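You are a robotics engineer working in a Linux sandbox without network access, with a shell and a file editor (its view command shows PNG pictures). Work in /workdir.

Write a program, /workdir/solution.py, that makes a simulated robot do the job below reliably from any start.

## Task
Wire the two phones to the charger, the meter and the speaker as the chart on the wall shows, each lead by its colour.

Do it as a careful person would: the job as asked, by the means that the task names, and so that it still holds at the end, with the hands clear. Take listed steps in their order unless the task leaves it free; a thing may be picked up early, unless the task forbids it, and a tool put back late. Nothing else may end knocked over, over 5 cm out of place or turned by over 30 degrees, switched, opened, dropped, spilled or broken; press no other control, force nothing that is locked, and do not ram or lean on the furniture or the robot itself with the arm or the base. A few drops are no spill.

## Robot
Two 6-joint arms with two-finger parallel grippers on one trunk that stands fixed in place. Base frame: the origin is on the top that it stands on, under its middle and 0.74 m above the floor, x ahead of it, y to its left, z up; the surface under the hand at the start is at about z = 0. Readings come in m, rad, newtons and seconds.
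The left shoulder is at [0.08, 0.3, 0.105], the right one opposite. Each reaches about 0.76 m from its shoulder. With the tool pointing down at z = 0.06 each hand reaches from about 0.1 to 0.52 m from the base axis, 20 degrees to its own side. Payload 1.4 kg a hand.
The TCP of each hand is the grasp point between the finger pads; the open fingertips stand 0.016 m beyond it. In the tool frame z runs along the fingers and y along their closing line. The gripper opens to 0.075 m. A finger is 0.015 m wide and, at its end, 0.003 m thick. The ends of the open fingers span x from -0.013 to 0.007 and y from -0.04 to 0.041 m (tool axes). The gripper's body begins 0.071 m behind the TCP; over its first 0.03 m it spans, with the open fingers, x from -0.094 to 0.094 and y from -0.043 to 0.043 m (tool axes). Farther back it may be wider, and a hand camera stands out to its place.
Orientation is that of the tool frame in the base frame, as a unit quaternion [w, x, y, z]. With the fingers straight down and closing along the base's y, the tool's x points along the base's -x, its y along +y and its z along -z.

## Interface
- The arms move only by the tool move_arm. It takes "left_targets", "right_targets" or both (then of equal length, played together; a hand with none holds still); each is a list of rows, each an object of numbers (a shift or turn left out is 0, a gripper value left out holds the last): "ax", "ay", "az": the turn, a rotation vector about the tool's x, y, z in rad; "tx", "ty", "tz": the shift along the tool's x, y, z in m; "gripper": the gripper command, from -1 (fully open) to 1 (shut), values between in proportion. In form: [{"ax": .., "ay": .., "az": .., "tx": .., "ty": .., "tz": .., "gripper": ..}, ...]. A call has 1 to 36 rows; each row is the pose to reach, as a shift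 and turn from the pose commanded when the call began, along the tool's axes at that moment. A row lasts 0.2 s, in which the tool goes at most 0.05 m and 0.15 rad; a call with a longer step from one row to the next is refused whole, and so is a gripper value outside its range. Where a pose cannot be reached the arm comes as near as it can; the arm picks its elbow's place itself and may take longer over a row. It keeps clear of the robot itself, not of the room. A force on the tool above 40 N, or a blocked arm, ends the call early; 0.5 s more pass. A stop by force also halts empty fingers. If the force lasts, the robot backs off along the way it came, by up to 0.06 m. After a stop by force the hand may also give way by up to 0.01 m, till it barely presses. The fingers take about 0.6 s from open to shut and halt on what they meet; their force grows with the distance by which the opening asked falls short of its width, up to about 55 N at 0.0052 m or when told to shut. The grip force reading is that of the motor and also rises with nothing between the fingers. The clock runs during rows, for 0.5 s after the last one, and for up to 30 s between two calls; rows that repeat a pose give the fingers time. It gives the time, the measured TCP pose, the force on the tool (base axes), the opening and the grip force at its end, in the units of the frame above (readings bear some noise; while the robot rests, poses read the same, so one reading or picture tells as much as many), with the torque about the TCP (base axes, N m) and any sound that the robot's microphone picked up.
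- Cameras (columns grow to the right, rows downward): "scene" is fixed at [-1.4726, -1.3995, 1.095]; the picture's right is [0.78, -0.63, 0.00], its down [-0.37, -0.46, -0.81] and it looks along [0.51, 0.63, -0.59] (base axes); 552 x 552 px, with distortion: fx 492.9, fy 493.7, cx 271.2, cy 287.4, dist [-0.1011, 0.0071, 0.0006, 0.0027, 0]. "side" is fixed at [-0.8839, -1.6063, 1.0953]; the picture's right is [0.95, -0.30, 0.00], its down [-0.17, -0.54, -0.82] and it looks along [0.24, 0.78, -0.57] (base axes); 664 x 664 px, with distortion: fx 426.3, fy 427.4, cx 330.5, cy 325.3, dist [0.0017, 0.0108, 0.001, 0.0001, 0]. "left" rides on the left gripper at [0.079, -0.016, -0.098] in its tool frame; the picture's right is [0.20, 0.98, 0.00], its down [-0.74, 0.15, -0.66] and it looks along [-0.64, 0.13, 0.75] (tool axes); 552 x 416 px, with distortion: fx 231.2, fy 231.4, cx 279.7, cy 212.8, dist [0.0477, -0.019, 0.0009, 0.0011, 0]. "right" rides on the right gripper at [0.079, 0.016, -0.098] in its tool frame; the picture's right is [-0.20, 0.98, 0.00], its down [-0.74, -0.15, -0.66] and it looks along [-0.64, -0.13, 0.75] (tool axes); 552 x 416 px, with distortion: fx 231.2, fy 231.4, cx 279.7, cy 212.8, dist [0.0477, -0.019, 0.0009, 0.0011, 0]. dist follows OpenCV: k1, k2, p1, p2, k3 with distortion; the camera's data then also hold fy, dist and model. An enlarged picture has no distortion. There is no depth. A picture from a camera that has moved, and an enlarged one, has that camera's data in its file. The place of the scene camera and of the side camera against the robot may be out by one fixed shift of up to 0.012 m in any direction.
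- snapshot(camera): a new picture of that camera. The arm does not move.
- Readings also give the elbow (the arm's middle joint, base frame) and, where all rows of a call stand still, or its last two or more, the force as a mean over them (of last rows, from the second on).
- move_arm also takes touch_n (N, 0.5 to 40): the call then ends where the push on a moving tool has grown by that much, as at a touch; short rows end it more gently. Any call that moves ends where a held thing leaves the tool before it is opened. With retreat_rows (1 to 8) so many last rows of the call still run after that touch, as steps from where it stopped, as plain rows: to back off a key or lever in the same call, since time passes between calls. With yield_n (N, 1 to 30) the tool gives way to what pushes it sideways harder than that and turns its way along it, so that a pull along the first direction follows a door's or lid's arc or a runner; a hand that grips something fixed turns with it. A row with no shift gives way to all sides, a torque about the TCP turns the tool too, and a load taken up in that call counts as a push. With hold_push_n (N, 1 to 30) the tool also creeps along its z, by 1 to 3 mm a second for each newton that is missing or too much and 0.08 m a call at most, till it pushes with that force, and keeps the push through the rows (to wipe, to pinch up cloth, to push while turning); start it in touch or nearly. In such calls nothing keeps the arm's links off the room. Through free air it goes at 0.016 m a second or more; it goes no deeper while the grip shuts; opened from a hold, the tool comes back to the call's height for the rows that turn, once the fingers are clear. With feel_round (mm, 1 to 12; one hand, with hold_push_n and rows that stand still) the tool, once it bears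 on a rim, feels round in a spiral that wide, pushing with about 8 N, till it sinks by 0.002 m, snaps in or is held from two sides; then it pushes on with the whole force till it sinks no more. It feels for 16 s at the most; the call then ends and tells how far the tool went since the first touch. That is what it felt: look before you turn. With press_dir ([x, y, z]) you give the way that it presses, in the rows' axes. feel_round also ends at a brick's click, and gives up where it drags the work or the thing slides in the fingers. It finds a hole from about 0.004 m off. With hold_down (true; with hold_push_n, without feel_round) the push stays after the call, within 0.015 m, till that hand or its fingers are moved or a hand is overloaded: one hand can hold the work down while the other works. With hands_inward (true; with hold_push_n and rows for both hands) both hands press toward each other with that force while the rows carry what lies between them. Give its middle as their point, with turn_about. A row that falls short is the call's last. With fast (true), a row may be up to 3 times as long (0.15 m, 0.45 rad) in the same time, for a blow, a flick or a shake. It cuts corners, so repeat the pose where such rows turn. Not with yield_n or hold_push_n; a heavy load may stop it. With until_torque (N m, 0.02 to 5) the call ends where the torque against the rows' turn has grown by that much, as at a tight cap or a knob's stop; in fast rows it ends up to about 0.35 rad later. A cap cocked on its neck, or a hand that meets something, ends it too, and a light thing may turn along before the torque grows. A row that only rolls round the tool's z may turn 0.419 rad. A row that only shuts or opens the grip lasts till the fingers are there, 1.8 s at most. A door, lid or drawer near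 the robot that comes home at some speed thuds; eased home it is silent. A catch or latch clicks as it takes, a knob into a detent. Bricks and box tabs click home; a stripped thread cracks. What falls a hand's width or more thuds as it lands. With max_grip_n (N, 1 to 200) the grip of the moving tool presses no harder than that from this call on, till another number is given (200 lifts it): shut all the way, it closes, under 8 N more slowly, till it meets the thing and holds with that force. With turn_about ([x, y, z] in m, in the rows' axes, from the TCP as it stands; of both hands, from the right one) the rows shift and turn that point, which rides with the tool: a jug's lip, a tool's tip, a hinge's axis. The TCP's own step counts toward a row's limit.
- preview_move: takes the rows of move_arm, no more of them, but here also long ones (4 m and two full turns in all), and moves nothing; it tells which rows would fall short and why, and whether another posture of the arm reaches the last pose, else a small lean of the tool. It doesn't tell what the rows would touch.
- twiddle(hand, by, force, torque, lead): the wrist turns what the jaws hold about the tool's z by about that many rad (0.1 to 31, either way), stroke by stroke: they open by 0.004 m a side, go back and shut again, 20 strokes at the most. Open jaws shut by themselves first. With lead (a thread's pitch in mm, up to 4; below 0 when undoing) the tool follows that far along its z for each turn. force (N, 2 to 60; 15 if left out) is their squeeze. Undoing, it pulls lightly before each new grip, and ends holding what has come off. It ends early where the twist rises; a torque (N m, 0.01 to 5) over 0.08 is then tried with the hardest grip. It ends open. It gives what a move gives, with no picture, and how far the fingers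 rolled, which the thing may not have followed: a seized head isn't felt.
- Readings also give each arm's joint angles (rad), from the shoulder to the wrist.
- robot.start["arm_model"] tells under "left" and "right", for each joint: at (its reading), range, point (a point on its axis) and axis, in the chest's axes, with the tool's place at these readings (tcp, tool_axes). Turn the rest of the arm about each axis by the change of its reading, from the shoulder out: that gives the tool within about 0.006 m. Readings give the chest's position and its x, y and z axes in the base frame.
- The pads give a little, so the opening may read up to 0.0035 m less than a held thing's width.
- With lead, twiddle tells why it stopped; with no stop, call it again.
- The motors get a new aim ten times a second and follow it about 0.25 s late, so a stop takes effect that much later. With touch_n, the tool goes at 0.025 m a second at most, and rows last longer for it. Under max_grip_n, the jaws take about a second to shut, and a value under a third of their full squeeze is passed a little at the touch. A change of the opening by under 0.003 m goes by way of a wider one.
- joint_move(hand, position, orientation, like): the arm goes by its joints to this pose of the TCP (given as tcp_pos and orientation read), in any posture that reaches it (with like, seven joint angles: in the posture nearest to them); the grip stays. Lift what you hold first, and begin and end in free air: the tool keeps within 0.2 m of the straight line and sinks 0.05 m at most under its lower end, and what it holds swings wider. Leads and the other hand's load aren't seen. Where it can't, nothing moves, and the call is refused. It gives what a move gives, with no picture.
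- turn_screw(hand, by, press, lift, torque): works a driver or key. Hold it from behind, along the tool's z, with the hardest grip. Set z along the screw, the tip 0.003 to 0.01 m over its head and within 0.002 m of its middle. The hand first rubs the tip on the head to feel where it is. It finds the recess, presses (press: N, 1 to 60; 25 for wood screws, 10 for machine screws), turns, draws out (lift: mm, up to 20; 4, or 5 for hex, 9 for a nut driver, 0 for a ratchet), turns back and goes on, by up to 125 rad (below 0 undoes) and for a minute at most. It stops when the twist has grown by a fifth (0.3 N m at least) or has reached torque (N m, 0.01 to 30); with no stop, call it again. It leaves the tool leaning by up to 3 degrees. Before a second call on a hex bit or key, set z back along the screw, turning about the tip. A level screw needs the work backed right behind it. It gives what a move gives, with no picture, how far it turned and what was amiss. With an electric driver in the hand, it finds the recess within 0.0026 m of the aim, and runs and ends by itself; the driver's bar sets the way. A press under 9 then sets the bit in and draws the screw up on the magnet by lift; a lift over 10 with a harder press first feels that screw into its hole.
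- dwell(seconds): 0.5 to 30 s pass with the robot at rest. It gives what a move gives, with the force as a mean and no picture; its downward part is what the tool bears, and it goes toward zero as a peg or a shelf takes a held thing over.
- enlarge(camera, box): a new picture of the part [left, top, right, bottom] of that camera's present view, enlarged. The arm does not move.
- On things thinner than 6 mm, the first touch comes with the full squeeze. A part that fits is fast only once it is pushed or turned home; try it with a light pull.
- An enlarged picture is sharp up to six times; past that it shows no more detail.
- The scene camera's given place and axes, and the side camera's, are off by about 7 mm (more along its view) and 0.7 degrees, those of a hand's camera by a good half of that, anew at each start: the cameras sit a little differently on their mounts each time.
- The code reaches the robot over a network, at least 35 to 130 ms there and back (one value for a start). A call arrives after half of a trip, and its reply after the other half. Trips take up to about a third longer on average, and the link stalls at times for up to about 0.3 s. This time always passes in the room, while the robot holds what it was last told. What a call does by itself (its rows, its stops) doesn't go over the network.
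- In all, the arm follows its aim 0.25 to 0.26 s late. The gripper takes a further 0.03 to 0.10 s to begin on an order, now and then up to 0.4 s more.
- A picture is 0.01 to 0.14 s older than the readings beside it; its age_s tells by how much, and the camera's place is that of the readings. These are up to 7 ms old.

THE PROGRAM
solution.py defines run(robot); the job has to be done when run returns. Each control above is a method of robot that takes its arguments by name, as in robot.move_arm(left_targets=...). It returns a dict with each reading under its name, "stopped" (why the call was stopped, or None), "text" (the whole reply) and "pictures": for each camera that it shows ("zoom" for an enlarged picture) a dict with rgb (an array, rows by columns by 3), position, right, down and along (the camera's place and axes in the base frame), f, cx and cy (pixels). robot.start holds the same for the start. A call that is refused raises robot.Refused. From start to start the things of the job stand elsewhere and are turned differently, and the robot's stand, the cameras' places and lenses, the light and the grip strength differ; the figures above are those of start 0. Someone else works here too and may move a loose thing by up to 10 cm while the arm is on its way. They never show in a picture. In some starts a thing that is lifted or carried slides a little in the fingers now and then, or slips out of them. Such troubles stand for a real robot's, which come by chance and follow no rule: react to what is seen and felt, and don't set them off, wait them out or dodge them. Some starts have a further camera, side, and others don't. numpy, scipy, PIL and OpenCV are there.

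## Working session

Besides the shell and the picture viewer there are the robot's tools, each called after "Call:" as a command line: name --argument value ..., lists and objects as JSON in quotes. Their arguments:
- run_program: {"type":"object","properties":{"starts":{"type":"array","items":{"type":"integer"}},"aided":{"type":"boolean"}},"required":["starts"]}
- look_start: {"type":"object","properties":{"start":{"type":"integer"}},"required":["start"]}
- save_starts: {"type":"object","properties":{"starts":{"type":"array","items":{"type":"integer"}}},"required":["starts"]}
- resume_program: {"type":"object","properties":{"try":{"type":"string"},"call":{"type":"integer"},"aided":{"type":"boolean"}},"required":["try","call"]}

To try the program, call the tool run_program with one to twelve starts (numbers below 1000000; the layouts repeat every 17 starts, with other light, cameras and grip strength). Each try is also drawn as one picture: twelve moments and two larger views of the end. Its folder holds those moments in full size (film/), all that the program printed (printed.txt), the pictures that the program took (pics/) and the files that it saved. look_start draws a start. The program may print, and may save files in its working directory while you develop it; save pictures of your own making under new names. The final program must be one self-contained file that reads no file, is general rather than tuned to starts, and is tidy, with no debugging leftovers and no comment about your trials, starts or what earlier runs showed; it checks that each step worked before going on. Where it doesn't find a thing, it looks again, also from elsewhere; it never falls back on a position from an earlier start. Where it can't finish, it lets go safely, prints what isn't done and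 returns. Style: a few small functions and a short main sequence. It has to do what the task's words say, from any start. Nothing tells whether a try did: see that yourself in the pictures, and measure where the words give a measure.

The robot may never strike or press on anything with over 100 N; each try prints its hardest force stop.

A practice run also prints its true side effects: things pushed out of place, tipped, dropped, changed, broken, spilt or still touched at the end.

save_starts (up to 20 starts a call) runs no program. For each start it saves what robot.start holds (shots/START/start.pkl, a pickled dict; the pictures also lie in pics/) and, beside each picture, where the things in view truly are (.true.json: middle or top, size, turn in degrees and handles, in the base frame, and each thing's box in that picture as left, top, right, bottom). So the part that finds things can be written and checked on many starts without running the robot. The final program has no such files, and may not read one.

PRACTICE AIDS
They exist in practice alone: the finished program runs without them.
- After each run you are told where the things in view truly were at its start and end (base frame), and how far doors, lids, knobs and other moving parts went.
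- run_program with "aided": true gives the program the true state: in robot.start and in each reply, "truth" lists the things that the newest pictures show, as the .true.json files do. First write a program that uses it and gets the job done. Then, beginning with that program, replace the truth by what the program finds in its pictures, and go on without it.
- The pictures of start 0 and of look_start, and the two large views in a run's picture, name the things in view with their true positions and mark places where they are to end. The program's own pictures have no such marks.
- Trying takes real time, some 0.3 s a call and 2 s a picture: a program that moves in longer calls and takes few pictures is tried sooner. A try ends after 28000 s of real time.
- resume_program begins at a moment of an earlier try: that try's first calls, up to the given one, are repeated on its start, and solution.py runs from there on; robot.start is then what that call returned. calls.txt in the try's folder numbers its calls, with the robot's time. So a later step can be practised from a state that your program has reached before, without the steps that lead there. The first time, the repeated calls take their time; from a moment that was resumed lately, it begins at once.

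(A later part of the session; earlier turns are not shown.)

Call:
run_program --starts '[7,12,8,16]'

```text
start 7: the program ran to its end; ended at 3042 s after 1851 calls; force stops 5, the hardest at 46 N; side effects: ts speaker tipped; picture: runs/020_start7/film.png
truly, at the start (base frame, m): black lead middle [0.193, 0.275, 0.003]; black plug middle [0.301, 0.287, 0.005], turned -99.0 degrees; black plug middle [0.293, 0.233, 0.006], turned -98.0 degrees; orange lead middle [0.299, 0.226, 0.002]; orange plug middle [0.404, 0.235, 0.005], turned -100.0 degrees; orange plug middle [0.394, 0.182, 0.004], turned -100.0 degrees; red lead middle [0.283, 0.055, 0.003]; red plug middle [0.365, 0.121, 0.006], turned -68.0 degrees; red plug middle [0.39, 0.072, 0.006], turned -67.0 degrees; purple lead middle [0.26, 0.03, 0.003]; purple plug middle [0.362, 0.013, 0.005], turned -112.0 degrees; purple plug middle [0.342, -0.037, 0.004], turned -111.0 degrees; blue lead middle [0.285, -0.111, 0.002]; blue plug middle [0.387, -0.089, 0.004], turned -93.0 degrees; blue plug middle [0.385, -0.143, 0.005], turned -93.0 degrees; test speaker middle [0.499, 0.325, 0.066], turned -90.0 degrees
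truly, at the end (base frame, m): black lead middle [0.356, 0.259, 0.039]; black plug middle [0.325, 0.328, 0.007], turned -90.0 degrees; black plug middle [0.422, 0.213, 0.083], turned -42.0 degrees; orange lead middle [0.353, 0.035, 0.024]; orange plug middle [0.451, 0.068, 0.046], turned -90.0 degrees; orange plug middle [0.45, 0.004, 0.046], turned -90.0 degrees; red lead middle [0.302, 0.407, 0.005]; red plug middle [0.365, 0.287, 0.006], turned -168.0 degrees; red plug middle [0.304, 0.387, 0.008], turned 130.0 degrees; purple lead middle [0.352, -0.068, 0.022]; purple plug middle [0.451, -0.036, 0.046], turned -90.0 degrees; purple plug middle [0.45, -0.113, 0.038], turned -90.0 degrees; blue lead middle [0.332, 0.165, 0.03]; blue plug middle [0.392, 0.245, 0.074], turned -81.0 degrees; blue plug middle [0.451, 0.11, 0.046], turned -90.0 degrees; orange swivel cap middle [0.26, -0.326, 0.007], turned -90.0 degrees
                                                                                                                                                                                                                                                                                                                                                                                                                                                                                                                                                                                                                                                                                                                                                                                                                                                                                                                                                                                                                                                                                                                                                                                                                                                                                                                                                                                                                                                                                                                        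                                                                                                                                                                                                                                                                                                                                                                                                                                                                                                                                                                                                                                                                                                                                                                                                                                                                                                                                                                                                                                                                          .

start 12: the program ran to its end; ended at 1045 s after 700 calls; force stops 0; side effects: none; picture: runs/020_start12/film.png
truly, at the start (base frame, m): black lead middle [0.227, 0.231, 0.002]; black plug middle [0.316, 0.272, 0.005], turned -66.0 degrees; black plug middle [0.341, 0.226, 0.005], turned -62.0 degrees; orange lead middle [0.186, 0.21, 0.006]; red lead middle [0.24, 0.166, 0.004]; red plug middle [0.339, 0.163, 0.006], turned -108.0 degrees; red plug middle [0.338, 0.117, 0.006], turned -109.0 degrees; purple lead middle [0.157, 0.004, 0.003]; purple plug middle [0.254, 0.057, 0.005], turned -74.0 degrees; blue lead middle [0.106, -0.069, 0.003]; blue plug middle [0.205, -0.069, 0.004], turned -104.0 degrees; blue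 plug middle [0.203, -0.118, 0.005], turned -104.0 degrees; test speaker middle [0.449, 0.275, 0.066], turned -90.0 degrees; guide disc middle [0.41, -0.335, 0.009], turned -90.0 degrees; lock knob middle [0.315, -0.38, 0.009], turned -90.0 degrees; white phone middle [0.481, 0.178, 0.038], turned -90.0 degrees
truly, at the end (base frame, m): black lead middle [0.306, 0.205, 0.01]; black plug middle [0.404, 0.197, 0.038], turned -90.0 degrees; black plug middle [0.293, 0.313, 0.007], turned 43.0 degrees; orange lead middle [0.306, -0.014, 0.029]; orange plug middle [0.4, -0.046, 0.046], turned 90.0 degrees; red lead middle [0.311, 0.198, 0.026]; red plug middle [0.402, 0.295, 0.046], turned -90.0 degrees; red plug middle [0.402, 0.102, 0.046], turned -90.0 degrees; purple lead middle [0.303, -0.126, 0.022]; purple plug middle [0.401, -0.086, 0.046], turned -90.0 degrees; purple plug middle [0.4, -0.164, 0.038], turned -90.0 degrees; blue lead middle [0.303, 0.113, 0.021]; blue plug middle [0.4, 0.17, 0.037], turned -90.0 degrees; blue plug middle [0.402, 0.06, 0.046], turned -90.0 degrees; green swivel cap middle [0.258, -0.376, 0.007], turned -90.0 degrees; lock knob middle [0.315, -0.38, 0.009], turned -90.0 degrees
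                                                                                                                                                                                                                                                                                                                                                                                                                                                                                                                                                                                                                                                                                                                                                                                                                                                                                                                                                                                                                                                                                                                                                                                                                                                                                                                                                                                                                                                                                                                                                                                                                                                                                                                                                                                                                                                                                                                                                                                                                                                                                                                                                                                                                                                                                                                                                                                                                                                                                                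                                                                                                  .

start 8: the program ran to its end; ended at 937 s after 612 calls; force stops 0; side effects: none; picture: runs/020_start8/film.png
truly, at the start (base frame, m): black lead middle [0.283, 0.241, 0.002]; black plug middle [0.388, 0.266, 0.005], turned -91.0 degrees; black plug middle [0.387, 0.212, 0.005], turned -91.0 degrees; orange lead middle [0.271, 0.151, 0.002]; orange plug middle [0.376, 0.166, 0.005], turned -97.0 degrees; orange plug middle [0.369, 0.112, 0.004], turned -97.0 degrees; red lead middle [0.291, -0.025, 0.003]; red plug middle [0.386, 0.023, 0.006], turned -78.0 degrees; red plug middle [0.397, -0.029, 0.006], turned -79.0 degrees; purple lead middle [0.286, -0.079, 0.003]; purple plug middle [0.389, -0.099, 0.005], turned -108.0 degrees; purple plug middle [0.369, -0.138, 0.004], turned -112.0 degrees; blue lead middle [0.325, -0.278, 0.002]; blue plug middle [0.421, -0.237, 0.004], turned -82.0 degrees; blue plug middle [0.43, -0.291, 0.005], turned -82.0 degrees; test speaker middle [0.499, 0.225, 0.066], turned -90.0 degrees
truly, at the end (base frame, m): black lead middle [0.361, 0.165, 0.022]; black plug middle [0.454, 0.147, 0.037], turned -90.0 degrees; black plug middle [0.454, 0.205, 0.046], turned -90.0 degrees; orange lead middle [0.353, -0.067, 0.024]; orange plug middle [0.451, -0.032, 0.046], turned -89.0 degrees; orange plug middle [0.45, -0.096, 0.046], turned -90.0 degrees; red lead middle [0.376, 0.152, 0.041]; red plug middle [0.452, 0.052, 0.046], turned -91.0 degrees; red plug middle [0.452, 0.245, 0.046], turned 172.0 degrees; purple lead middle [0.353, -0.169, 0.021]; purple plug middle [0.452, -0.136, 0.046],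 turned -90.0 degrees; purple plug middle [0.45, -0.213, 0.038], turned -90.0 degrees; blue lead middle [0.353, 0.066, 0.021]; blue plug middle [0.45, 0.12, 0.037], turned -90.0 degrees; blue plug middle [0.451, 0.01, 0.046], turned -90.0 degrees; orange swivel cap middle [0.26, -0.426, 0.007], turned -90.0 degrees
                                                                                                                                                                                                                                                                                                                                                                                                                                                                                                                                                                                                                                                                                                                                                                                                                                                                                                                                                                                                                                                                                                                                                                                                                                                                                                                                                                                                                                                                                                                                                                                                                                                                                                                                                                                                                                                                                                                                                                                                                                                                                                                                                                   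                                                                                                                                                                                                                                                                                                                                                                                                                               .

start 16: the program ran to its end; ended at 721 s after 477 calls; force stops 0; side effects: none; picture: runs/020_start16/film.png
truly, at the start (base frame, m): black lead middle [0.305, 0.296, 0.002]; black plug middle [0.407, 0.261, 0.005], turned -124.0 degrees; black plug middle [0.377, 0.216, 0.005], turned -124.0 degrees; orange lead middle [0.267, 0.128, 0.002]; orange plug middle [0.373, 0.131, 0.005], turned -103.0 degrees; orange plug middle [0.36, 0.079, 0.004], turned -103.0 degrees; red lead middle [0.255, -0.077, 0.003]; red plug middle [0.319, 0.008, 0.006], turned -52.0 degrees; red plug middle [0.352, -0.035, 0.006], turned -51.0 degrees; purple lead middle [0.317, -0.104, 0.003]; purple plug middle [0.412, -0.06, 0.005], turned -81.0 degrees; purple plug middle [0.421, -0.113, 0.004], turned -81.0 degrees; blue lead middle [0.275, -0.286, 0.002]; blue plug middle [0.366, -0.243, 0.004], turned -72.0 degrees; blue plug middle [0.384, -0.294, 0.005], turned -72.0 degrees; test speaker middle [0.499, 0.225, 0.066], turned -90.0 degrees
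truly, at the end (base frame, m): black lead middle [0.359, 0.177, 0.022]; black plug middle [0.454, 0.147, 0.038], turned -90.0 degrees; black plug middle [0.454, 0.205, 0.046], turned 88.0 degrees; orange lead middle [0.352, -0.063, 0.024]; orange plug middle [0.452, -0.032, 0.046], turned -90.0 degrees; orange plug middle [0.45, -0.096, 0.046], turned -90.0 degrees; red lead middle [0.363, 0.144, 0.026]; red plug middle [0.452, 0.245, 0.046], turned -90.0 degrees; red plug middle [0.452, 0.052, 0.046], turned -90.0 degrees; purple lead middle [0.352, -0.172, 0.022]; purple plug middle [0.451, -0.136, 0.046], turned -90.0 degrees; purple plug middle [0.45, -0.213, 0.038], turned -90.0 degrees; blue lead middle [0.353, 0.07, 0.022]; blue plug middle [0.45, 0.12, 0.038], turned -90.0 degrees; blue plug middle [0.451, 0.01, 0.046], turned -90.0 degrees; orange swivel cap middle [0.26, -0.426, 0.007], turned -90.0 degrees
                                                                                                                                                                                                                                                                                                                                                                                                                                                                                                                                                                                                                                                                                                                                                                                                                                                                                                                                                                                                                                                                                                                                                                                                                                                                                                                                                                                                                                                                                                                         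                                                                                                                                                                                                                                                                                                                                                                                                                                                                                                                                                                                                                                                                                                                                                                                                                                                                                                                                                                                                                                                                         .
```

```bash
cd /workdir && cat tmp/ev.sh; sh tmp/ev.sh 020_start7 170 | head -230
```

```text
#!/bin/sh
# key events of a run
grep -E "MOVE|PUT|SEATED|ORDER|Trying|Giving|!\[|Not plugged|All five|Traceback" /workdir/runs/$1/printed.txt | grep -v -E "stops so far|heard: snap" | cut -c1-${2:-150}
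[38] ORDER black {'black': ['orange'], 'blue': ['black', 'orange', 'red'], 'orange': ['purple', 'red'], 'purple': ['blue'], 'red': ['black', 'orange']}
[43] MOVE orange meter IN (13, 8) [-56.4 30.7 4.1 | 1.5 0.3 -9.8] False left 22 0 cost 0.88 [-120.  390.] 65.3
[54] PUT [-120.  310.    4.] 0 0.0
[65] ORDER black {'black': [], 'blue': ['red'], 'orange': ['purple', 'red'], 'purple': ['blue'], 'red': ['black']}
[71] MOVE black white phone jack (10, 10) [-144.0 152.2 6.1 | 0.4 1.3 59.7] True left 40 0 cost 0.03 [-120.  180.] 125.3
[103] SEATED white phone jack
[108] MOVE black speaker AUX (10, 10) [-127.6 177.6 0.9 | 2.2 10.1 101.7] False left 22 0 cost 0.91 None 182.3
[115] PUT [-120.  180.    4.] 0 0.003
[128] MOVE black speaker AUX (10, 10) [-88.5 200.3 5.2 | -0.8 4.7 57.5] True left 40 0 cost 0.03 None 214.8
  ![154] stopped in row 5 (left hand): the arm was blocked; the commanded pose is now the measured one
[154] PUT [-120.  180.    4.] 0 0.003
[171] MOVE black speaker AUX (4, 4) [-99.7 180.5 2.0 | 0.0 0.0 30.0] False left 22 0 cost 1.91 None 270.1
[177] PUT [-100.  180.    4.] 40 0.02
Trying again: no loose black plug is to be seen
Trying again: no loose black plug is to be seen
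Trying again: no loose black plug is to be seen
[300] ORDER red {'blue': ['red'], 'orange': ['purple', 'red'], 'purple': ['blue'], 'red': []}
[304] MOVE red speaker 5 V (11, 11) [-87.2 -23.6 4.4 | -0.1 0.4 21.5] True left 40 0 cost 0.15 [-80.  40.] 491.5
[319] PUT [-100.  130.    4.] 0 0.095
  ![321] left hand out of reach, approached as far as the arm can: row 10 (row 10: the arm would meet the robot's body; short by 0.009 m and 0.017 rad)
  ![321] stopped in row 11 (left hand): the force on the tool passed its limit at 40 N (the readings are from after the stop); the commanded pose is now the measured one
Trying again: stopped in row 11 (left hand): the force on the tool passed its limit at 40 N (the readings are from after the stop); the commanded pose is now the measured
[341] MOVE red charger 5 V (11, 11) [-71.7 16.1 3.9 | 24.5 4.0 -27.7] True left 40 0 cost 0.45 [-80. 200.] 544.0
Trying again: a red plug is no longer where it was
[363] MOVE red speaker 5 V (4, 4) [-142.7 52.5 2.0 | 0.0 0.0 -30.0] False left 22 0 cost 2.08 [-140.  140.] 566.6
[373] PUT [-120.  230.    4.] -40 0.022
  ![375] stopped in row 4 (left hand): the force on the tool passed its limit at 45 N (the readings are from after the stop); the commanded pose is now the measured one
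Trying again: stopped in row 4 (left hand): the force on the tool passed its limit at 45 N (the readings are from after the stop); the commanded pose is now the measured 
[393] MOVE red speaker 5 V (4, 4) [-92.8 446.4 2.0 | 0.0 0.0 20.0] False left 22 0 cost 1.90 [-120.  120.] 619.2
Trying again: the red cable does not lie free
Trying again: no loose red plug is to be seen
Trying again: no loose red plug is to be seen
[512] MOVE red speaker 5 V (11, 11) [-61.6 295.7 4.8 | -7.2 20.1 176.7] False left 22 3 cost 1.61 [-120.  110.] 769.5
Trying again: a red plug is no longer where it was
[523] ORDER orange {'blue': ['purple'], 'orange': [], 'purple': ['blue']}
[528] MOVE orange charger 2 (16, 9) [-120.4 373.2 4.6 | -0.6 0.3 26.4] True left 40 0 cost 0.11 [ -80. -140.] 794.6
[558] SEATED charger 2
[563] MOVE orange meter IN (13, 8) [-71.8 -136.4 3.8 | 0.4 0.1 -21.4] True left 40 0 cost 0.03 None 856.2
[591] SEATED meter IN
[600] ORDER blue {'blue': ['purple'], 'purple': ['blue']}
[605] MOVE purple meter OUT (16, 9) [-85.6 46.3 4.7 | -1.7 1.4 34.1] False left 22 0 cost 1.00 [-150.  280.] 914.2
[616] PUT [-120.  410.    4.] 0 0.056
[627] ORDER blue {'blue': [], 'purple': ['blue']}
[631] MOVE blue white phone USB (13, 8) [-63.6 -239.4 4.7 | -0.1 1.6 -2.7] True left 40 0 cost 0.03 [-120.  -10.] 964.6
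[645] PUT [-120.   70.    4.] 0 0.0
[653] MOVE blue charger 1 (16, 9) [-121.3 -12.3 3.0 | 0.5 0.2 -28.8] True left 40 0 cost 0.07 [-90.  30.] 1022.2
[683] SEATED charger 1
[688] MOVE blue white phone USB (13, 8) [-81.1 29.5 3.4 | -1.3 2.2 23.5] True left 40 0 cost 0.03 None 1078.6
[781] PUT [-130.   60.    4.] 0 0.028
[788] MOVE blue white phone USB (13, 8) [-101.1 79.9 4.4 | -2.5 3.3 36.5] True left 40 0 cost 0.03 None 1237.3
[873] PUT [-110.   30.    4.] 0 0.021
[880] MOVE blue white phone USB (13, 8) [-87.8 38.3 3.4 | -0.3 3.2 13.1] True left 40 0 cost 0.03 None 1378.5
[967] PUT [-120.   60.    4.] 0 0.028
[974] MOVE blue white phone USB (13, 8) [-89.7 77.2 4.4 | -1.8 3.1 30.1] True left 40 0 cost 0.03 None 1520.9
[1067] PUT [-120.   40.    4.] 0 0.014
[1074] MOVE blue white phone USB (13, 8) [-91.8 58.0 3.7 | -2.0 3.0 26.7] True left 40 0 cost 0.03 None 1691.1
[1167] PUT [-130.   10.    4.] 0 0.039
[1178] ORDER purple {'purple': []}
[1183] MOVE purple meter OUT (16, 9) [-103.3 407.9 5.3 | 0.4 0.6 12.9] True left 40 0 cost 0.19 [-120. -270.] 1865.2
[1212] SEATED meter OUT
[1218] MOVE purple pink phone USB (13, 8) [-103.5 -290.9 3.0 | 2.6 0.2 -38.1] True right 40 0 cost 0.03 None 1937.1
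[1244] SEATED pink phone USB
[1266] ORDER black {'black': [], 'blue': [], 'red': ['blue']}
[1276] MOVE black white phone jack (10, 10) [-145.5 174.4 -1.4 | -12.4 9.6 -27.5] True left 40 0 cost 0.03 [-120.  180.] 2013.1
  ![1320] heard: pop
  ![1345] stopped in row 5 (left hand): the arm was blocked; the commanded pose is now the measured one
[1345] PUT [-120.  100.    4.] 0 0.0
[1353] MOVE black white phone jack (10, 10) [-118.0 103.9 4.9 | -0.8 -2.3 25.2] True left 40 0 cost 0.03 [-120.  180.] 2164.7
Trying again: a black plug is no longer where it was
[1364] MOVE black speaker AUX (4, 4) [-168.7 89.5 2.0 | 0.0 0.0 -30.0] False left 5 0 cost 2.21 [-120.   80.] 2175.6
[1374] PUT [-120.  160.    4.] 0 0.0
[1383] MOVE black speaker AUX (10, 10) [-156.0 121.5 8.1 | -4.9 18.3 -112.1] False left 22 0 cost 0.92 [-120.   80.] 2214.2
Trying again: a black plug is no longer where it was
[1393] MOVE black speaker AUX (10, 10) [-154.1 122.7 4.5 | 5.1 27.6 -103.6] False left 22 0 cost 3.42 [-120.   80.] 2232.7
Trying again: a black plug is no longer where it was
[1403] MOVE black speaker AUX (10, 10) [-154.5 122.1 5.0 | 5.2 26.8 -104.0] False left 22 0 cost 5.92 [-120.   80.] 2251.5
[1415] PUT [-120.  160.    4.] 0 0.0
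[1425] MOVE black white phone jack (10, 10) [-120.4 159.4 6.0 | -0.8 -4.7 -23.6] True left 40 0 cost 0.03 [-120.  180.] 2295.4
Trying again: a black plug is no longer where it was
[1436] ORDER blue {'blue': [], 'red': ['blue']}
[1440] MOVE blue white phone USB (13, 8) [-111.8 17.5 3.6 | -0.1 4.2 6.4] True left 40 0 cost 0.03 None 2321.7
[1451] PUT [-150.   10.    4.] 0 0.057
  ![1452] stopped in row 11 (left hand): the force on the tool passed its limit at 46 N (the readings are from after the stop); the commanded pose is now the measured one
Trying again: stopped in row 11 (left hand): the force on the tool passed its limit at 46 N (the readings are from after the stop); the commanded pose is now the measured
[1457] MOVE blue white phone USB (13, 8) [-96.4 49.6 4.3 | -0.4 4.1 10.5] True left 40 0 cost 0.03 None 2348.4
Trying again: something lies against a blue plug
[1464] MOVE blue white phone USB (4, 4) [-151.8 39.4 2.0 | 0.0 0.0 20.0] False left 22 0 cost 1.93 None 2356.3
[1470] PUT [-120.   10.    4.] 0 0.046
[1477] MOVE blue white phone USB (4, 4) [-175.0 13.4 2.0 | 0.0 0.0 40.0] False left 22 0 cost 1.93 None 2373.8
[1483] PUT [-140.   10.    4.] 40 0.042
[1490] MOVE blue white phone USB (13, 8) [-135.4 44.4 3.7 | -4.2 5.5 50.6] True left 40 0 cost 0.03 None 2392.4
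  ![1498] stopped in row 17 (left hand): the force on the tool passed its limit at 40 N (the readings are from after the stop); the commanded pose is now the measured one
[1498] PUT [-110.   10.    4.] 0 0.036
[1505] MOVE blue white phone USB (13, 8) [-95.8 17.5 4.1 | -1.6 6.5 1.2] True left 40 0 cost 0.03 None 2416.2
[1516] PUT [-120.   90.    4.] 0 0.053
  ![1518] stopped in row 6 (left hand): the force on the tool passed its limit at 40 N (the readings are from after the stop); the commanded pose is now the measured one
Trying again: stopped in row 6 (left hand): the force on the tool passed its limit at 40 N (the readings are from after the stop); the commanded pose is now the measured 
[1538] MOVE blue white phone USB (4, 4) [-77.7 142.5 2.0 | 0.0 0.0 30.0] False left 22 0 cost 1.93 None 2454.7
Trying again: the blue cable does not lie free
[1549] ORDER red {'red': []}
[1554] MOVE red speaker 5 V (11, 11) [-46.9 346.5 -0.3 | -12.8 -10.0 87.7] True left 40 0 cost 0.16 [-100.   40.] 2480.9
[1571] PUT [-80. 180.   4.] 0 0.077
[1579] MOVE red speaker 5 V (11, 11) [-64.0 181.7 4.4 | 13.9 3.2 0.6] True left 40 0 cost 0.75 [-90.  20.] 2539.2
[1619] PUT [-80. 140.   4.] 0 0.134
[1629] MOVE red speaker 5 V (11, 11) [-64.0 135.7 4.9 | -0.1 1.3 -4.7] True left 40 0 cost 0.43 [-80.  40.] 2631.2
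Trying again: something lies against a red plug
[1641] MOVE red speaker 5 V (11, 11) [-184.1 60.9 4.6 | 1.6 4.4 -150.8] False left 22 3 cost 1.84 [-130.  120.] 2643.8
Trying again: something lies against a red plug
[1652] MOVE red speaker 5 V (4, 4) [-112.8 141.6 2.0 | 0.0 0.0 -20.0] False left 22 0 cost 2.16 [-80.  40.] 2662.4
[1662] PUT [-90. 170.   4.] 0 0.164
[1675] MOVE red speaker 5 V (11, 11) [-89.9 143.3 5.1 | 1.9 10.6 -33.4] True left 40 0 cost 0.38 [-80.  40.] 2706.6
[1754] PUT [-80. 190.   4.] 0 0.098
[1762] MOVE red speaker 5 V (11, 11) [-54.2 182.5 5.7 | 0.4 9.9 -21.1] True left 40 0 cost 0.17 [-110.  140.] 2876.4
[1835] PUT [-160.  240.    4.] 0 0.05
Not plugged in: speaker 5 V, speaker AUX, white phone jack, white phone USB, charger 5 V
```

View /workdir/runs/020_start7/film.png

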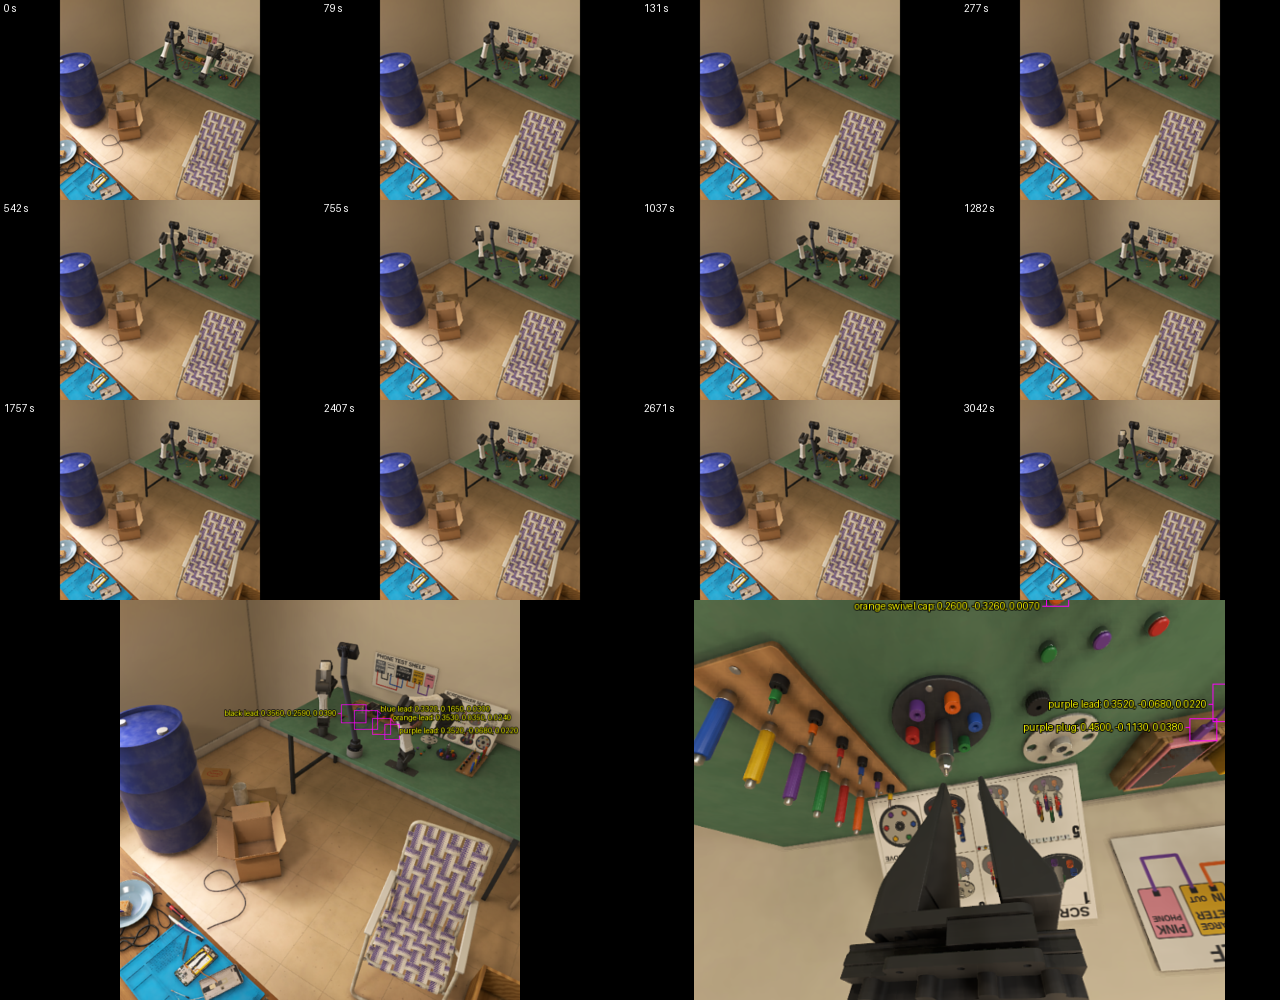

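```bash
cd /workdir && awk -F'[][]' '$2>=60 && $2<=180' runs/020_start7/printed.txt | grep -v "  shelf" | cut -c1-170; ls runs/020_start7/d0[5-9]* runs/020_start7/d1[0-8]*
```

```text
[65] survey black [[-150, 136]]
[65] survey blue [[-76, -236], [-76, -292], [-78, -238]]
[65] survey orange [[-132, 366], [-114, 308], [-114, 308]]
[65] survey purple [[-100, -136], [-120, -184], [-100, -138], [-120, -188]]
[65] survey red [[-98, -28], [-74, -78], [-96, -28], [-100, -28], [-70, -76]]
[65] ORDER black {'black': [], 'blue': ['red'], 'orange': ['purple', 'red'], 'purple': ['blue'], 'red': ['black']}
[71]   examine black (10, 10) [-144.0 152.2 6.1 | 0.4 1.3 59.7] 0.74
[71] MOVE black white phone jack (10, 10) [-144.0 152.2 6.1 | 0.4 1.3 59.7] True left 40 0 cost 0.03 [-120.  180.] 125.3
[73]   examine black (10, 10) [-146.7 149.5 3.7 | 4.9 -1.3 59.9] 0.79
[73]   crowded 0.0
[75]  miss [0.2 1.0 1.2 | 0.1 -0.1 0.2]
[76]  width 9.4 (10, 10) 10.2
[84]  held [-1.9 0.5 -0.3 | -0.1 1.0 -0.0] 0.93
[88]  aim [-2.1 0.4 -1.4 | -0.2 0.4 -0.1]
[90]  aim [1.6 -0.2 1.6 | 0.1 -0.1 0.0]
[92]  aim [-0.6 0.3 0.1 | 0.2 0.2 0.2]
[94]   push 0 [1.6 -0.1 0.8 | 0.0 0.0 0.0] [-1.1 -0.2  0.7] 
[96]   push 2 [3.3 -0.0 0.9 | 0.0 0.0 0.0] [-4.1 -0.1  0.2] 
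[98]   push 4.5 [7.1 -0.2 0.9 | 0.0 0.0 0.0] [-3.  -0.4 -0.2] 
[100]   push 7 [8.7 -0.1 0.9 | 0.0 0.0 0.0] [-8.5  0.5 -0.5] 
  ![101] heard: snap
[102]   push 10 [13.4 -0.2 1.0 | 0.0 0.0 0.0] [-10.2   0.5  -1. ] snap
[103] SEATED white phone jack
[108]   examine black (10, 10) [-127.6 177.6 0.9 | 2.2 10.1 101.7] 0.85
[108] MOVE black speaker AUX (10, 10) [-127.6 177.6 0.9 | 2.2 10.1 101.7] False left 22 0 cost 0.91 None 182.3
[110]   examine black (10, 10) [-134.7 176.5 4.8 | 0.6 2.5 104.2] 0.89
[110]   crowded 0.0
[112]  miss [0.4 -0.2 0.7 | 0.0 -0.3 0.1]
[113]  width 9.1 (10, 10) 32.1
[115] PUT [-120.  180.    4.] 0 0.003
[128]   examine black (10, 10) [-88.5 200.3 5.2 | -0.8 4.7 57.5] 0.92
[128] MOVE black speaker AUX (10, 10) [-88.5 200.3 5.2 | -0.8 4.7 57.5] True left 40 0 cost 0.03 None 214.8
[130]   examine black (10, 10) [-90.2 203.6 3.2 | -0.5 5.0 56.9] 0.97
[130]   crowded 0.0
[132]  miss [0.4 0.0 1.6 | 0.1 -0.1 -0.0]
[133]  width 9.299999999999999 (10, 10) 13.6
[137]  held [-0.0 0.5 1.2 | 0.1 -1.4 -0.0] 0.92
[141]  aim [-1.6 1.9 -0.8 | -0.6 0.4 -0.0]
[143]  aim [0.8 0.1 0.6 | 0.2 0.1 0.2]
[145]   push 0 [1.4 -0.2 1.0 | 0.0 0.0 0.0] [-1.8  0.2 -0.1] 
[147]   push 2 [3.2 -0.3 0.9 | 0.0 0.0 0.0] [-1.8  0.  -0.8] 
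[149]   push 4.5 [5.7 -0.3 1.0 | 0.0 0.0 0.0] [-2.6 -0.9 -1.1] 
[151]   push 7 [8.8 -0.2 1.0 | 0.0 0.0 0.0] [-8.1  0.8 -2.3] 
[153]   push 10 [10.1 -0.2 1.0 | 0.0 0.0 0.0] [-9.5 -0.6 -0.3] 
  ![154] heard: snap
  ![154] stopped in row 5 (left hand): the arm was blocked; the commanded pose is now the measured one
[154] PUT [-120.  180.    4.] 0 0.003
[163]   examine black (10, 10) [-61.3 184.5 4.0 | 6.9 2.3 -171.5] 0.3
[164]   examine black (10, 10) [-58.4 186.7 6.5 | -0.1 -12.7 -178.3] 0.48
[167]   examine black (10, 10) [-49.3 145.8 3.5 | -4.1 -0.4 -14.3] 0.35
[170]   examine black (10, 10) [-27.3 187.1 5.9 | 7.3 -0.6 -1.1] 0.44
[171]   examine black (10, 10) [-23.8 190.3 6.3 | -10.6 0.8 1.7] 0.39
[171] MOVE black speaker AUX (4, 4) [-99.7 180.5 2.0 | 0.0 0.0 30.0] False left 22 0 cost 1.91 None 270.1
[173]  cable ['[-15.3 23.2 0.0 | 0.0 0.0 20.0]', '[19.4 30.2 0.0 | 0.0 0.0 10.0]']
[175]  miss [-0.2 -1.9 1.8 | 0.7 -0.4 -0.2]
[176]  width 2.4 (4, 4) 6.5
[177] PUT [-100.  180.    4.] 40 0.02
runs/020_start7/d060_over.jpg
runs/020_start7/d062_over.jpg
runs/020_start7/d065_over.jpg
runs/020_start7/d068_over.jpg
runs/020_start7/d070_over.jpg
runs/020_start7/d071_examine.jpg
runs/020_start7/d073_examine.jpg
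runs/020_start7/d077_shut.jpg
runs/020_start7/d084_held.jpg
runs/020_start7/d1001_noshelf.jpg
runs/020_start7/d1003_noshelf.jpg
runs/020_start7/d1005_noshelf.jpg
runs/020_start7/d1007_noshelf.jpg
runs/020_start7/d1012_held.jpg
runs/020_start7/d1024_noshelf.jpg
runs/020_start7/d1026_noshelf.jpg
runs/020_start7/d1028_noshelf.jpg
runs/020_start7/d1030_noshelf.jpg
runs/020_start7/d1032_noshelf.jpg
runs/020_start7/d1034_noshelf.jpg
runs/020_start7/d1036_noshelf.jpg
runs/020_start7/d1041_held.jpg
runs/020_start7/d1053_noshelf.jpg
runs/020_start7/d1055_noshelf.jpg
runs/020_start7/d1057_noshelf.jpg
runs/020_start7/d1059_noshelf.jpg
runs/020_start7/d1061_noshelf.jpg
runs/020_start7/d1063_noshelf.jpg
runs/020_start7/d1073_over.jpg
runs/020_start7/d1074_examine.jpg
runs/020_start7/d1076_examine.jpg
runs/020_start7/d107_over.jpg
runs/020_start7/d1080_shut.jpg
runs/020_start7/d1083_held.jpg
runs/020_start7/d108_examine.jpg
runs/020_start7/d1101_noshelf.jpg
runs/020_start7/d1103_noshelf.jpg
runs/020_start7/d1105_noshelf.jpg
runs/020_start7/d1107_noshelf.jpg
runs/020_start7/d1109_noshelf.jpg
runs/020_start7/d110_examine.jpg
runs/020_start7/d1111_noshelf.jpg
runs/020_start7/d1116_held.jpg
runs/020_start7/d1128_noshelf.jpg
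runs/020_start7/d1130_noshelf.jpg
runs/020_start7/d1132_noshelf.jpg
runs/020_start7/d1134_noshelf.jpg
runs/020_start7/d1136_noshelf.jpg
runs/020_start7/d1138_noshelf.jpg
runs/020_start7/d1143_held.jpg
runs/020_start7/d114_shut.jpg
runs/020_start7/d1153_noshelf.jpg
runs/020_start7/d1155_noshelf.jpg
runs/020_start7/d1157_noshelf.jpg
runs/020_start7/d1159_noshelf.jpg
runs/020_start7/d1161_noshelf.jpg
runs/020_start7/d1163_noshelf.jpg
runs/020_start7/d1173_noshelf.jpg
runs/020_start7/d1173_over.jpg
runs/020_start7/d1175_over.jpg
runs/020_start7/d1178_over.jpg
runs/020_start7/d1181_noshelf.jpg
runs/020_start7/d1181_over.jpg
runs/020_start7/d1182_examine.jpg
runs/020_start7/d1183_examine.jpg
runs/020_start7/d1185_examine.jpg
runs/020_start7/d1189_shut.jpg
runs/020_start7/d1197_held.jpg
runs/020_start7/d1217_over.jpg
runs/020_start7/d1218_examine.jpg
runs/020_start7/d121_over.jpg
runs/020_start7/d1220_examine.jpg
runs/020_start7/d1224_shut.jpg
runs/020_start7/d1227_held.jpg
runs/020_start7/d123_over.jpg
runs/020_start7/d1248_over.jpg
runs/020_start7/d1249_inspect.jpg
runs/020_start7/d1250_inspect.jpg
runs/020_start7/d1251_inspect.jpg
runs/020_start7/d1254_over.jpg
runs/020_start7/d1255_inspect.jpg
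runs/020_start7/d1256_inspect.jpg
runs/020_start7/d1258_over.jpg
runs/020_start7/d1259_inspect.jpg
runs/020_start7/d125_over.jpg
runs/020_start7/d1261_over.jpg
runs/020_start7/d1263_over.jpg
runs/020_start7/d1266_over.jpg
runs/020_start7/d1269_over.jpg
runs/020_start7/d1271_noshelf.jpg
runs/020_start7/d1271_over.jpg
runs/020_start7/d1273_noshelf.jpg
runs/020_start7/d1273_over.jpg
runs/020_start7/d1274_examine.jpg
runs/020_start7/d1275_examine.jpg
runs/020_start7/d1276_examine.jpg
runs/020_start7/d1278_examine.jpg
runs/020_start7/d127_over.jpg
runs/020_start7/d1282_shut.jpg
runs/020_start7/d1289_held.jpg
runs/020_start7/d128_examine.jpg
runs/020_start7/d1303_noshelf.jpg
runs/020_start7/d130_examine.jpg
runs/020_start7/d1324_held.jpg
runs/020_start7/d134_shut.jpg
runs/020_start7/d1351_over.jpg
runs/020_start7/d1352_examine.jpg
runs/020_start7/d1353_examine.jpg
runs/020_start7/d1355_examine.jpg
runs/020_start7/d1359_over.jpg
runs/020_start7/d1360_examine.jpg
runs/020_start7/d1362_over.jpg
runs/020_start7/d1363_examine.jpg
runs/020_start7/d1364_examine.jpg
runs/020_start7/d1366_cable.jpg
runs/020_start7/d1370_shut.jpg
runs/020_start7/d137_held.jpg
runs/020_start7/d1380_over.jpg
runs/020_start7/d1381_examine.jpg
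runs/020_start7/d1383_over.jpg
runs/020_start7/d1385_examine.jpg
runs/020_start7/d1389_over.jpg
runs/020_start7/d1390_examine.jpg
runs/020_start7/d1392_over.jpg
runs/020_start7/d1393_examine.jpg
runs/020_start7/d1395_examine.jpg
runs/020_start7/d1399_over.jpg
runs/020_start7/d1400_examine.jpg
runs/020_start7/d1402_over.jpg
runs/020_start7/d1403_examine.jpg
runs/020_start7/d1405_examine.jpg
runs/020_start7/d1409_shut.jpg
runs/020_start7/d1421_over.jpg
runs/020_start7/d1422_examine.jpg
runs/020_start7/d1424_over.jpg
runs/020_start7/d1425_examine.jpg
runs/020_start7/d1427_examine.jpg
runs/020_start7/d1431_over.jpg
runs/020_start7/d1433_over.jpg
runs/020_start7/d1436_over.jpg
runs/020_start7/d1439_over.jpg
runs/020_start7/d1440_examine.jpg
runs/020_start7/d1442_examine.jpg
runs/020_start7/d1446_shut.jpg
runs/020_start7/d1449_held.jpg
runs/020_start7/d1451_noshelf.jpg
runs/020_start7/d1456_over.jpg
runs/020_start7/d1457_examine.jpg
runs/020_start7/d1459_examine.jpg
runs/020_start7/d1463_over.jpg
runs/020_start7/d1464_examine.jpg
runs/020_start7/d1466_cable.jpg
runs/020_start7/d1470_shut.jpg
runs/020_start7/d1476_over.jpg
runs/020_start7/d1477_examine.jpg
runs/020_start7/d1479_cable.jpg
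runs/020_start7/d1483_shut.jpg
runs/020_start7/d1489_over.jpg
runs/020_start7/d1490_examine.jpg
runs/020_start7/d1492_examine.jpg
runs/020_start7/d1496_shut.jpg
runs/020_start7/d1504_over.jpg
runs/020_start7/d1505_examine.jpg
runs/020_start7/d1507_examine.jpg
runs/020_start7/d1511_shut.jpg
runs/020_start7/d1514_held.jpg
runs/020_start7/d1516_noshelf.jpg
runs/020_start7/d1522_over.jpg
runs/020_start7/d1523_examine.jpg
runs/020_start7/d1524_examine.jpg
runs/020_start7/d1525_examine.jpg
runs/020_start7/d1526_examine.jpg
runs/020_start7/d1528_over.jpg
runs/020_start7/d1529_examine.jpg
runs/020_start7/d1530_examine.jpg
runs/020_start7/d1531_examine.jpg
runs/020_start7/d1533_over.jpg
runs/020_start7/d1534_examine.jpg
runs/020_start7/d1535_examine.jpg
runs/020_start7/d1537_over.jpg
runs/020_start7/d1538_examine.jpg
runs/020_start7/d1540_cable.jpg
runs/020_start7/d1544_over.jpg
runs/020_start7/d1546_over.jpg
runs/020_start7/d1549_over.jpg
runs/020_start7/d1552_over.jpg
runs/020_start7/d1553_examine.jpg
runs/020_start7/d1554_examine.jpg
runs/020_start7/d1556_examine.jpg
runs/020_start7/d1560_shut.jpg
runs/020_start7/d1567_held.jpg
runs/020_start7/d1571_noshelf.jpg
runs/020_start7/d1577_over.jpg
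runs/020_start7/d1578_examine.jpg
runs/020_start7/d1579_examine.jpg
runs/020_start7/d1581_examine.jpg
runs/020_start7/d1585_shut.jpg
runs/020_start7/d1592_held.jpg
runs/020_start7/d1602_noshelf.jpg
runs/020_start7/d1604_noshelf.jpg
runs/020_start7/d160_over.jpg
runs/020_start7/d1612_noshelf.jpg
runs/020_start7/d1617_held.jpg
runs/020_start7/d1619_noshelf.jpg
runs/020_start7/d1625_over.jpg
runs/020_start7/d1626_examine.jpg
runs/020_start7/d1628_over.jpg
runs/020_start7/d1629_examine.jpg
runs/020_start7/d162_over.jpg
runs/020_start7/d1631_examine.jpg
runs/020_start7/d1635_over.jpg
runs/020_start7/d1636_examine.jpg
runs/020_start7/d1637_examine.jpg
runs/020_start7/d1639_over.jpg
runs/020_start7/d163_examine.jpg
runs/020_start7/d1640_examine.jpg
runs/020_start7/d1641_examine.jpg
runs/020_start7/d1643_examine.jpg
runs/020_start7/d1647_over.jpg
runs/020_start7/d1648_examine.jpg
runs/020_start7/d1649_examine.jpg
runs/020_start7/d164_examine.jpg
runs/020_start7/d1651_over.jpg
runs/020_start7/d1652_examine.jpg
runs/020_start7/d1654_cable.jpg
runs/020_start7/d1658_shut.jpg
runs/020_start7/d1668_over.jpg
runs/020_start7/d1669_examine.jpg
runs/020_start7/d166_over.jpg
runs/020_start7/d1670_examine.jpg
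runs/020_start7/d1671_examine.jpg
runs/020_start7/d1672_examine.jpg
runs/020_start7/d1674_over.jpg
runs/020_start7/d1675_examine.jpg
runs/020_start7/d1677_examine.jpg
runs/020_start7/d167_examine.jpg
runs/020_start7/d1681_shut.jpg
runs/020_start7/d1688_held.jpg
runs/020_start7/d169_over.jpg
runs/020_start7/d1702_noshelf.jpg
runs/020_start7/d1704_noshelf.jpg
runs/020_start7/d1706_noshelf.jpg
runs/020_start7/d170_examine.jpg
runs/020_start7/d1712_noshelf.jpg
runs/020_start7/d1717_held.jpg
runs/020_start7/d171_examine.jpg
runs/020_start7/d1737_noshelf.jpg
runs/020_start7/d1739_noshelf.jpg
runs/020_start7/d173_cable.jpg
runs/020_start7/d1745_noshelf.jpg
runs/020_start7/d1750_held.jpg
runs/020_start7/d1754_noshelf.jpg
runs/020_start7/d1760_over.jpg
runs/020_start7/d1761_examine.jpg
runs/020_start7/d1762_examine.jpg
runs/020_start7/d1764_examine.jpg
runs/020_start7/d1768_shut.jpg
runs/020_start7/d1775_held.jpg
runs/020_start7/d177_shut.jpg
runs/020_start7/d1787_noshelf.jpg
runs/020_start7/d1789_noshelf.jpg
runs/020_start7/d1797_noshelf.jpg
runs/020_start7/d1802_held.jpg
runs/020_start7/d1820_noshelf.jpg
runs/020_start7/d1822_noshelf.jpg
runs/020_start7/d1824_noshelf.jpg
runs/020_start7/d1830_noshelf.jpg
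runs/020_start7/d1835_held.jpg
runs/020_start7/d183_over.jpg
runs/020_start7/d1841_over.jpg
runs/020_start7/d1843_over.jpg
runs/020_start7/d1844_inspect.jpg
runs/020_start7/d1845_inspect.jpg
runs/020_start7/d1847_over.jpg
runs/020_start7/d1848_inspect.jpg
runs/020_start7/d1849_inspect.jpg
runs/020_start7/d184_examine.jpg
runs/020_start7/d1850_inspect.jpg
runs/020_start7/d186_over.jpg
runs/020_start7/d187_examine.jpg
runs/020_start7/d189_over.jpg
```

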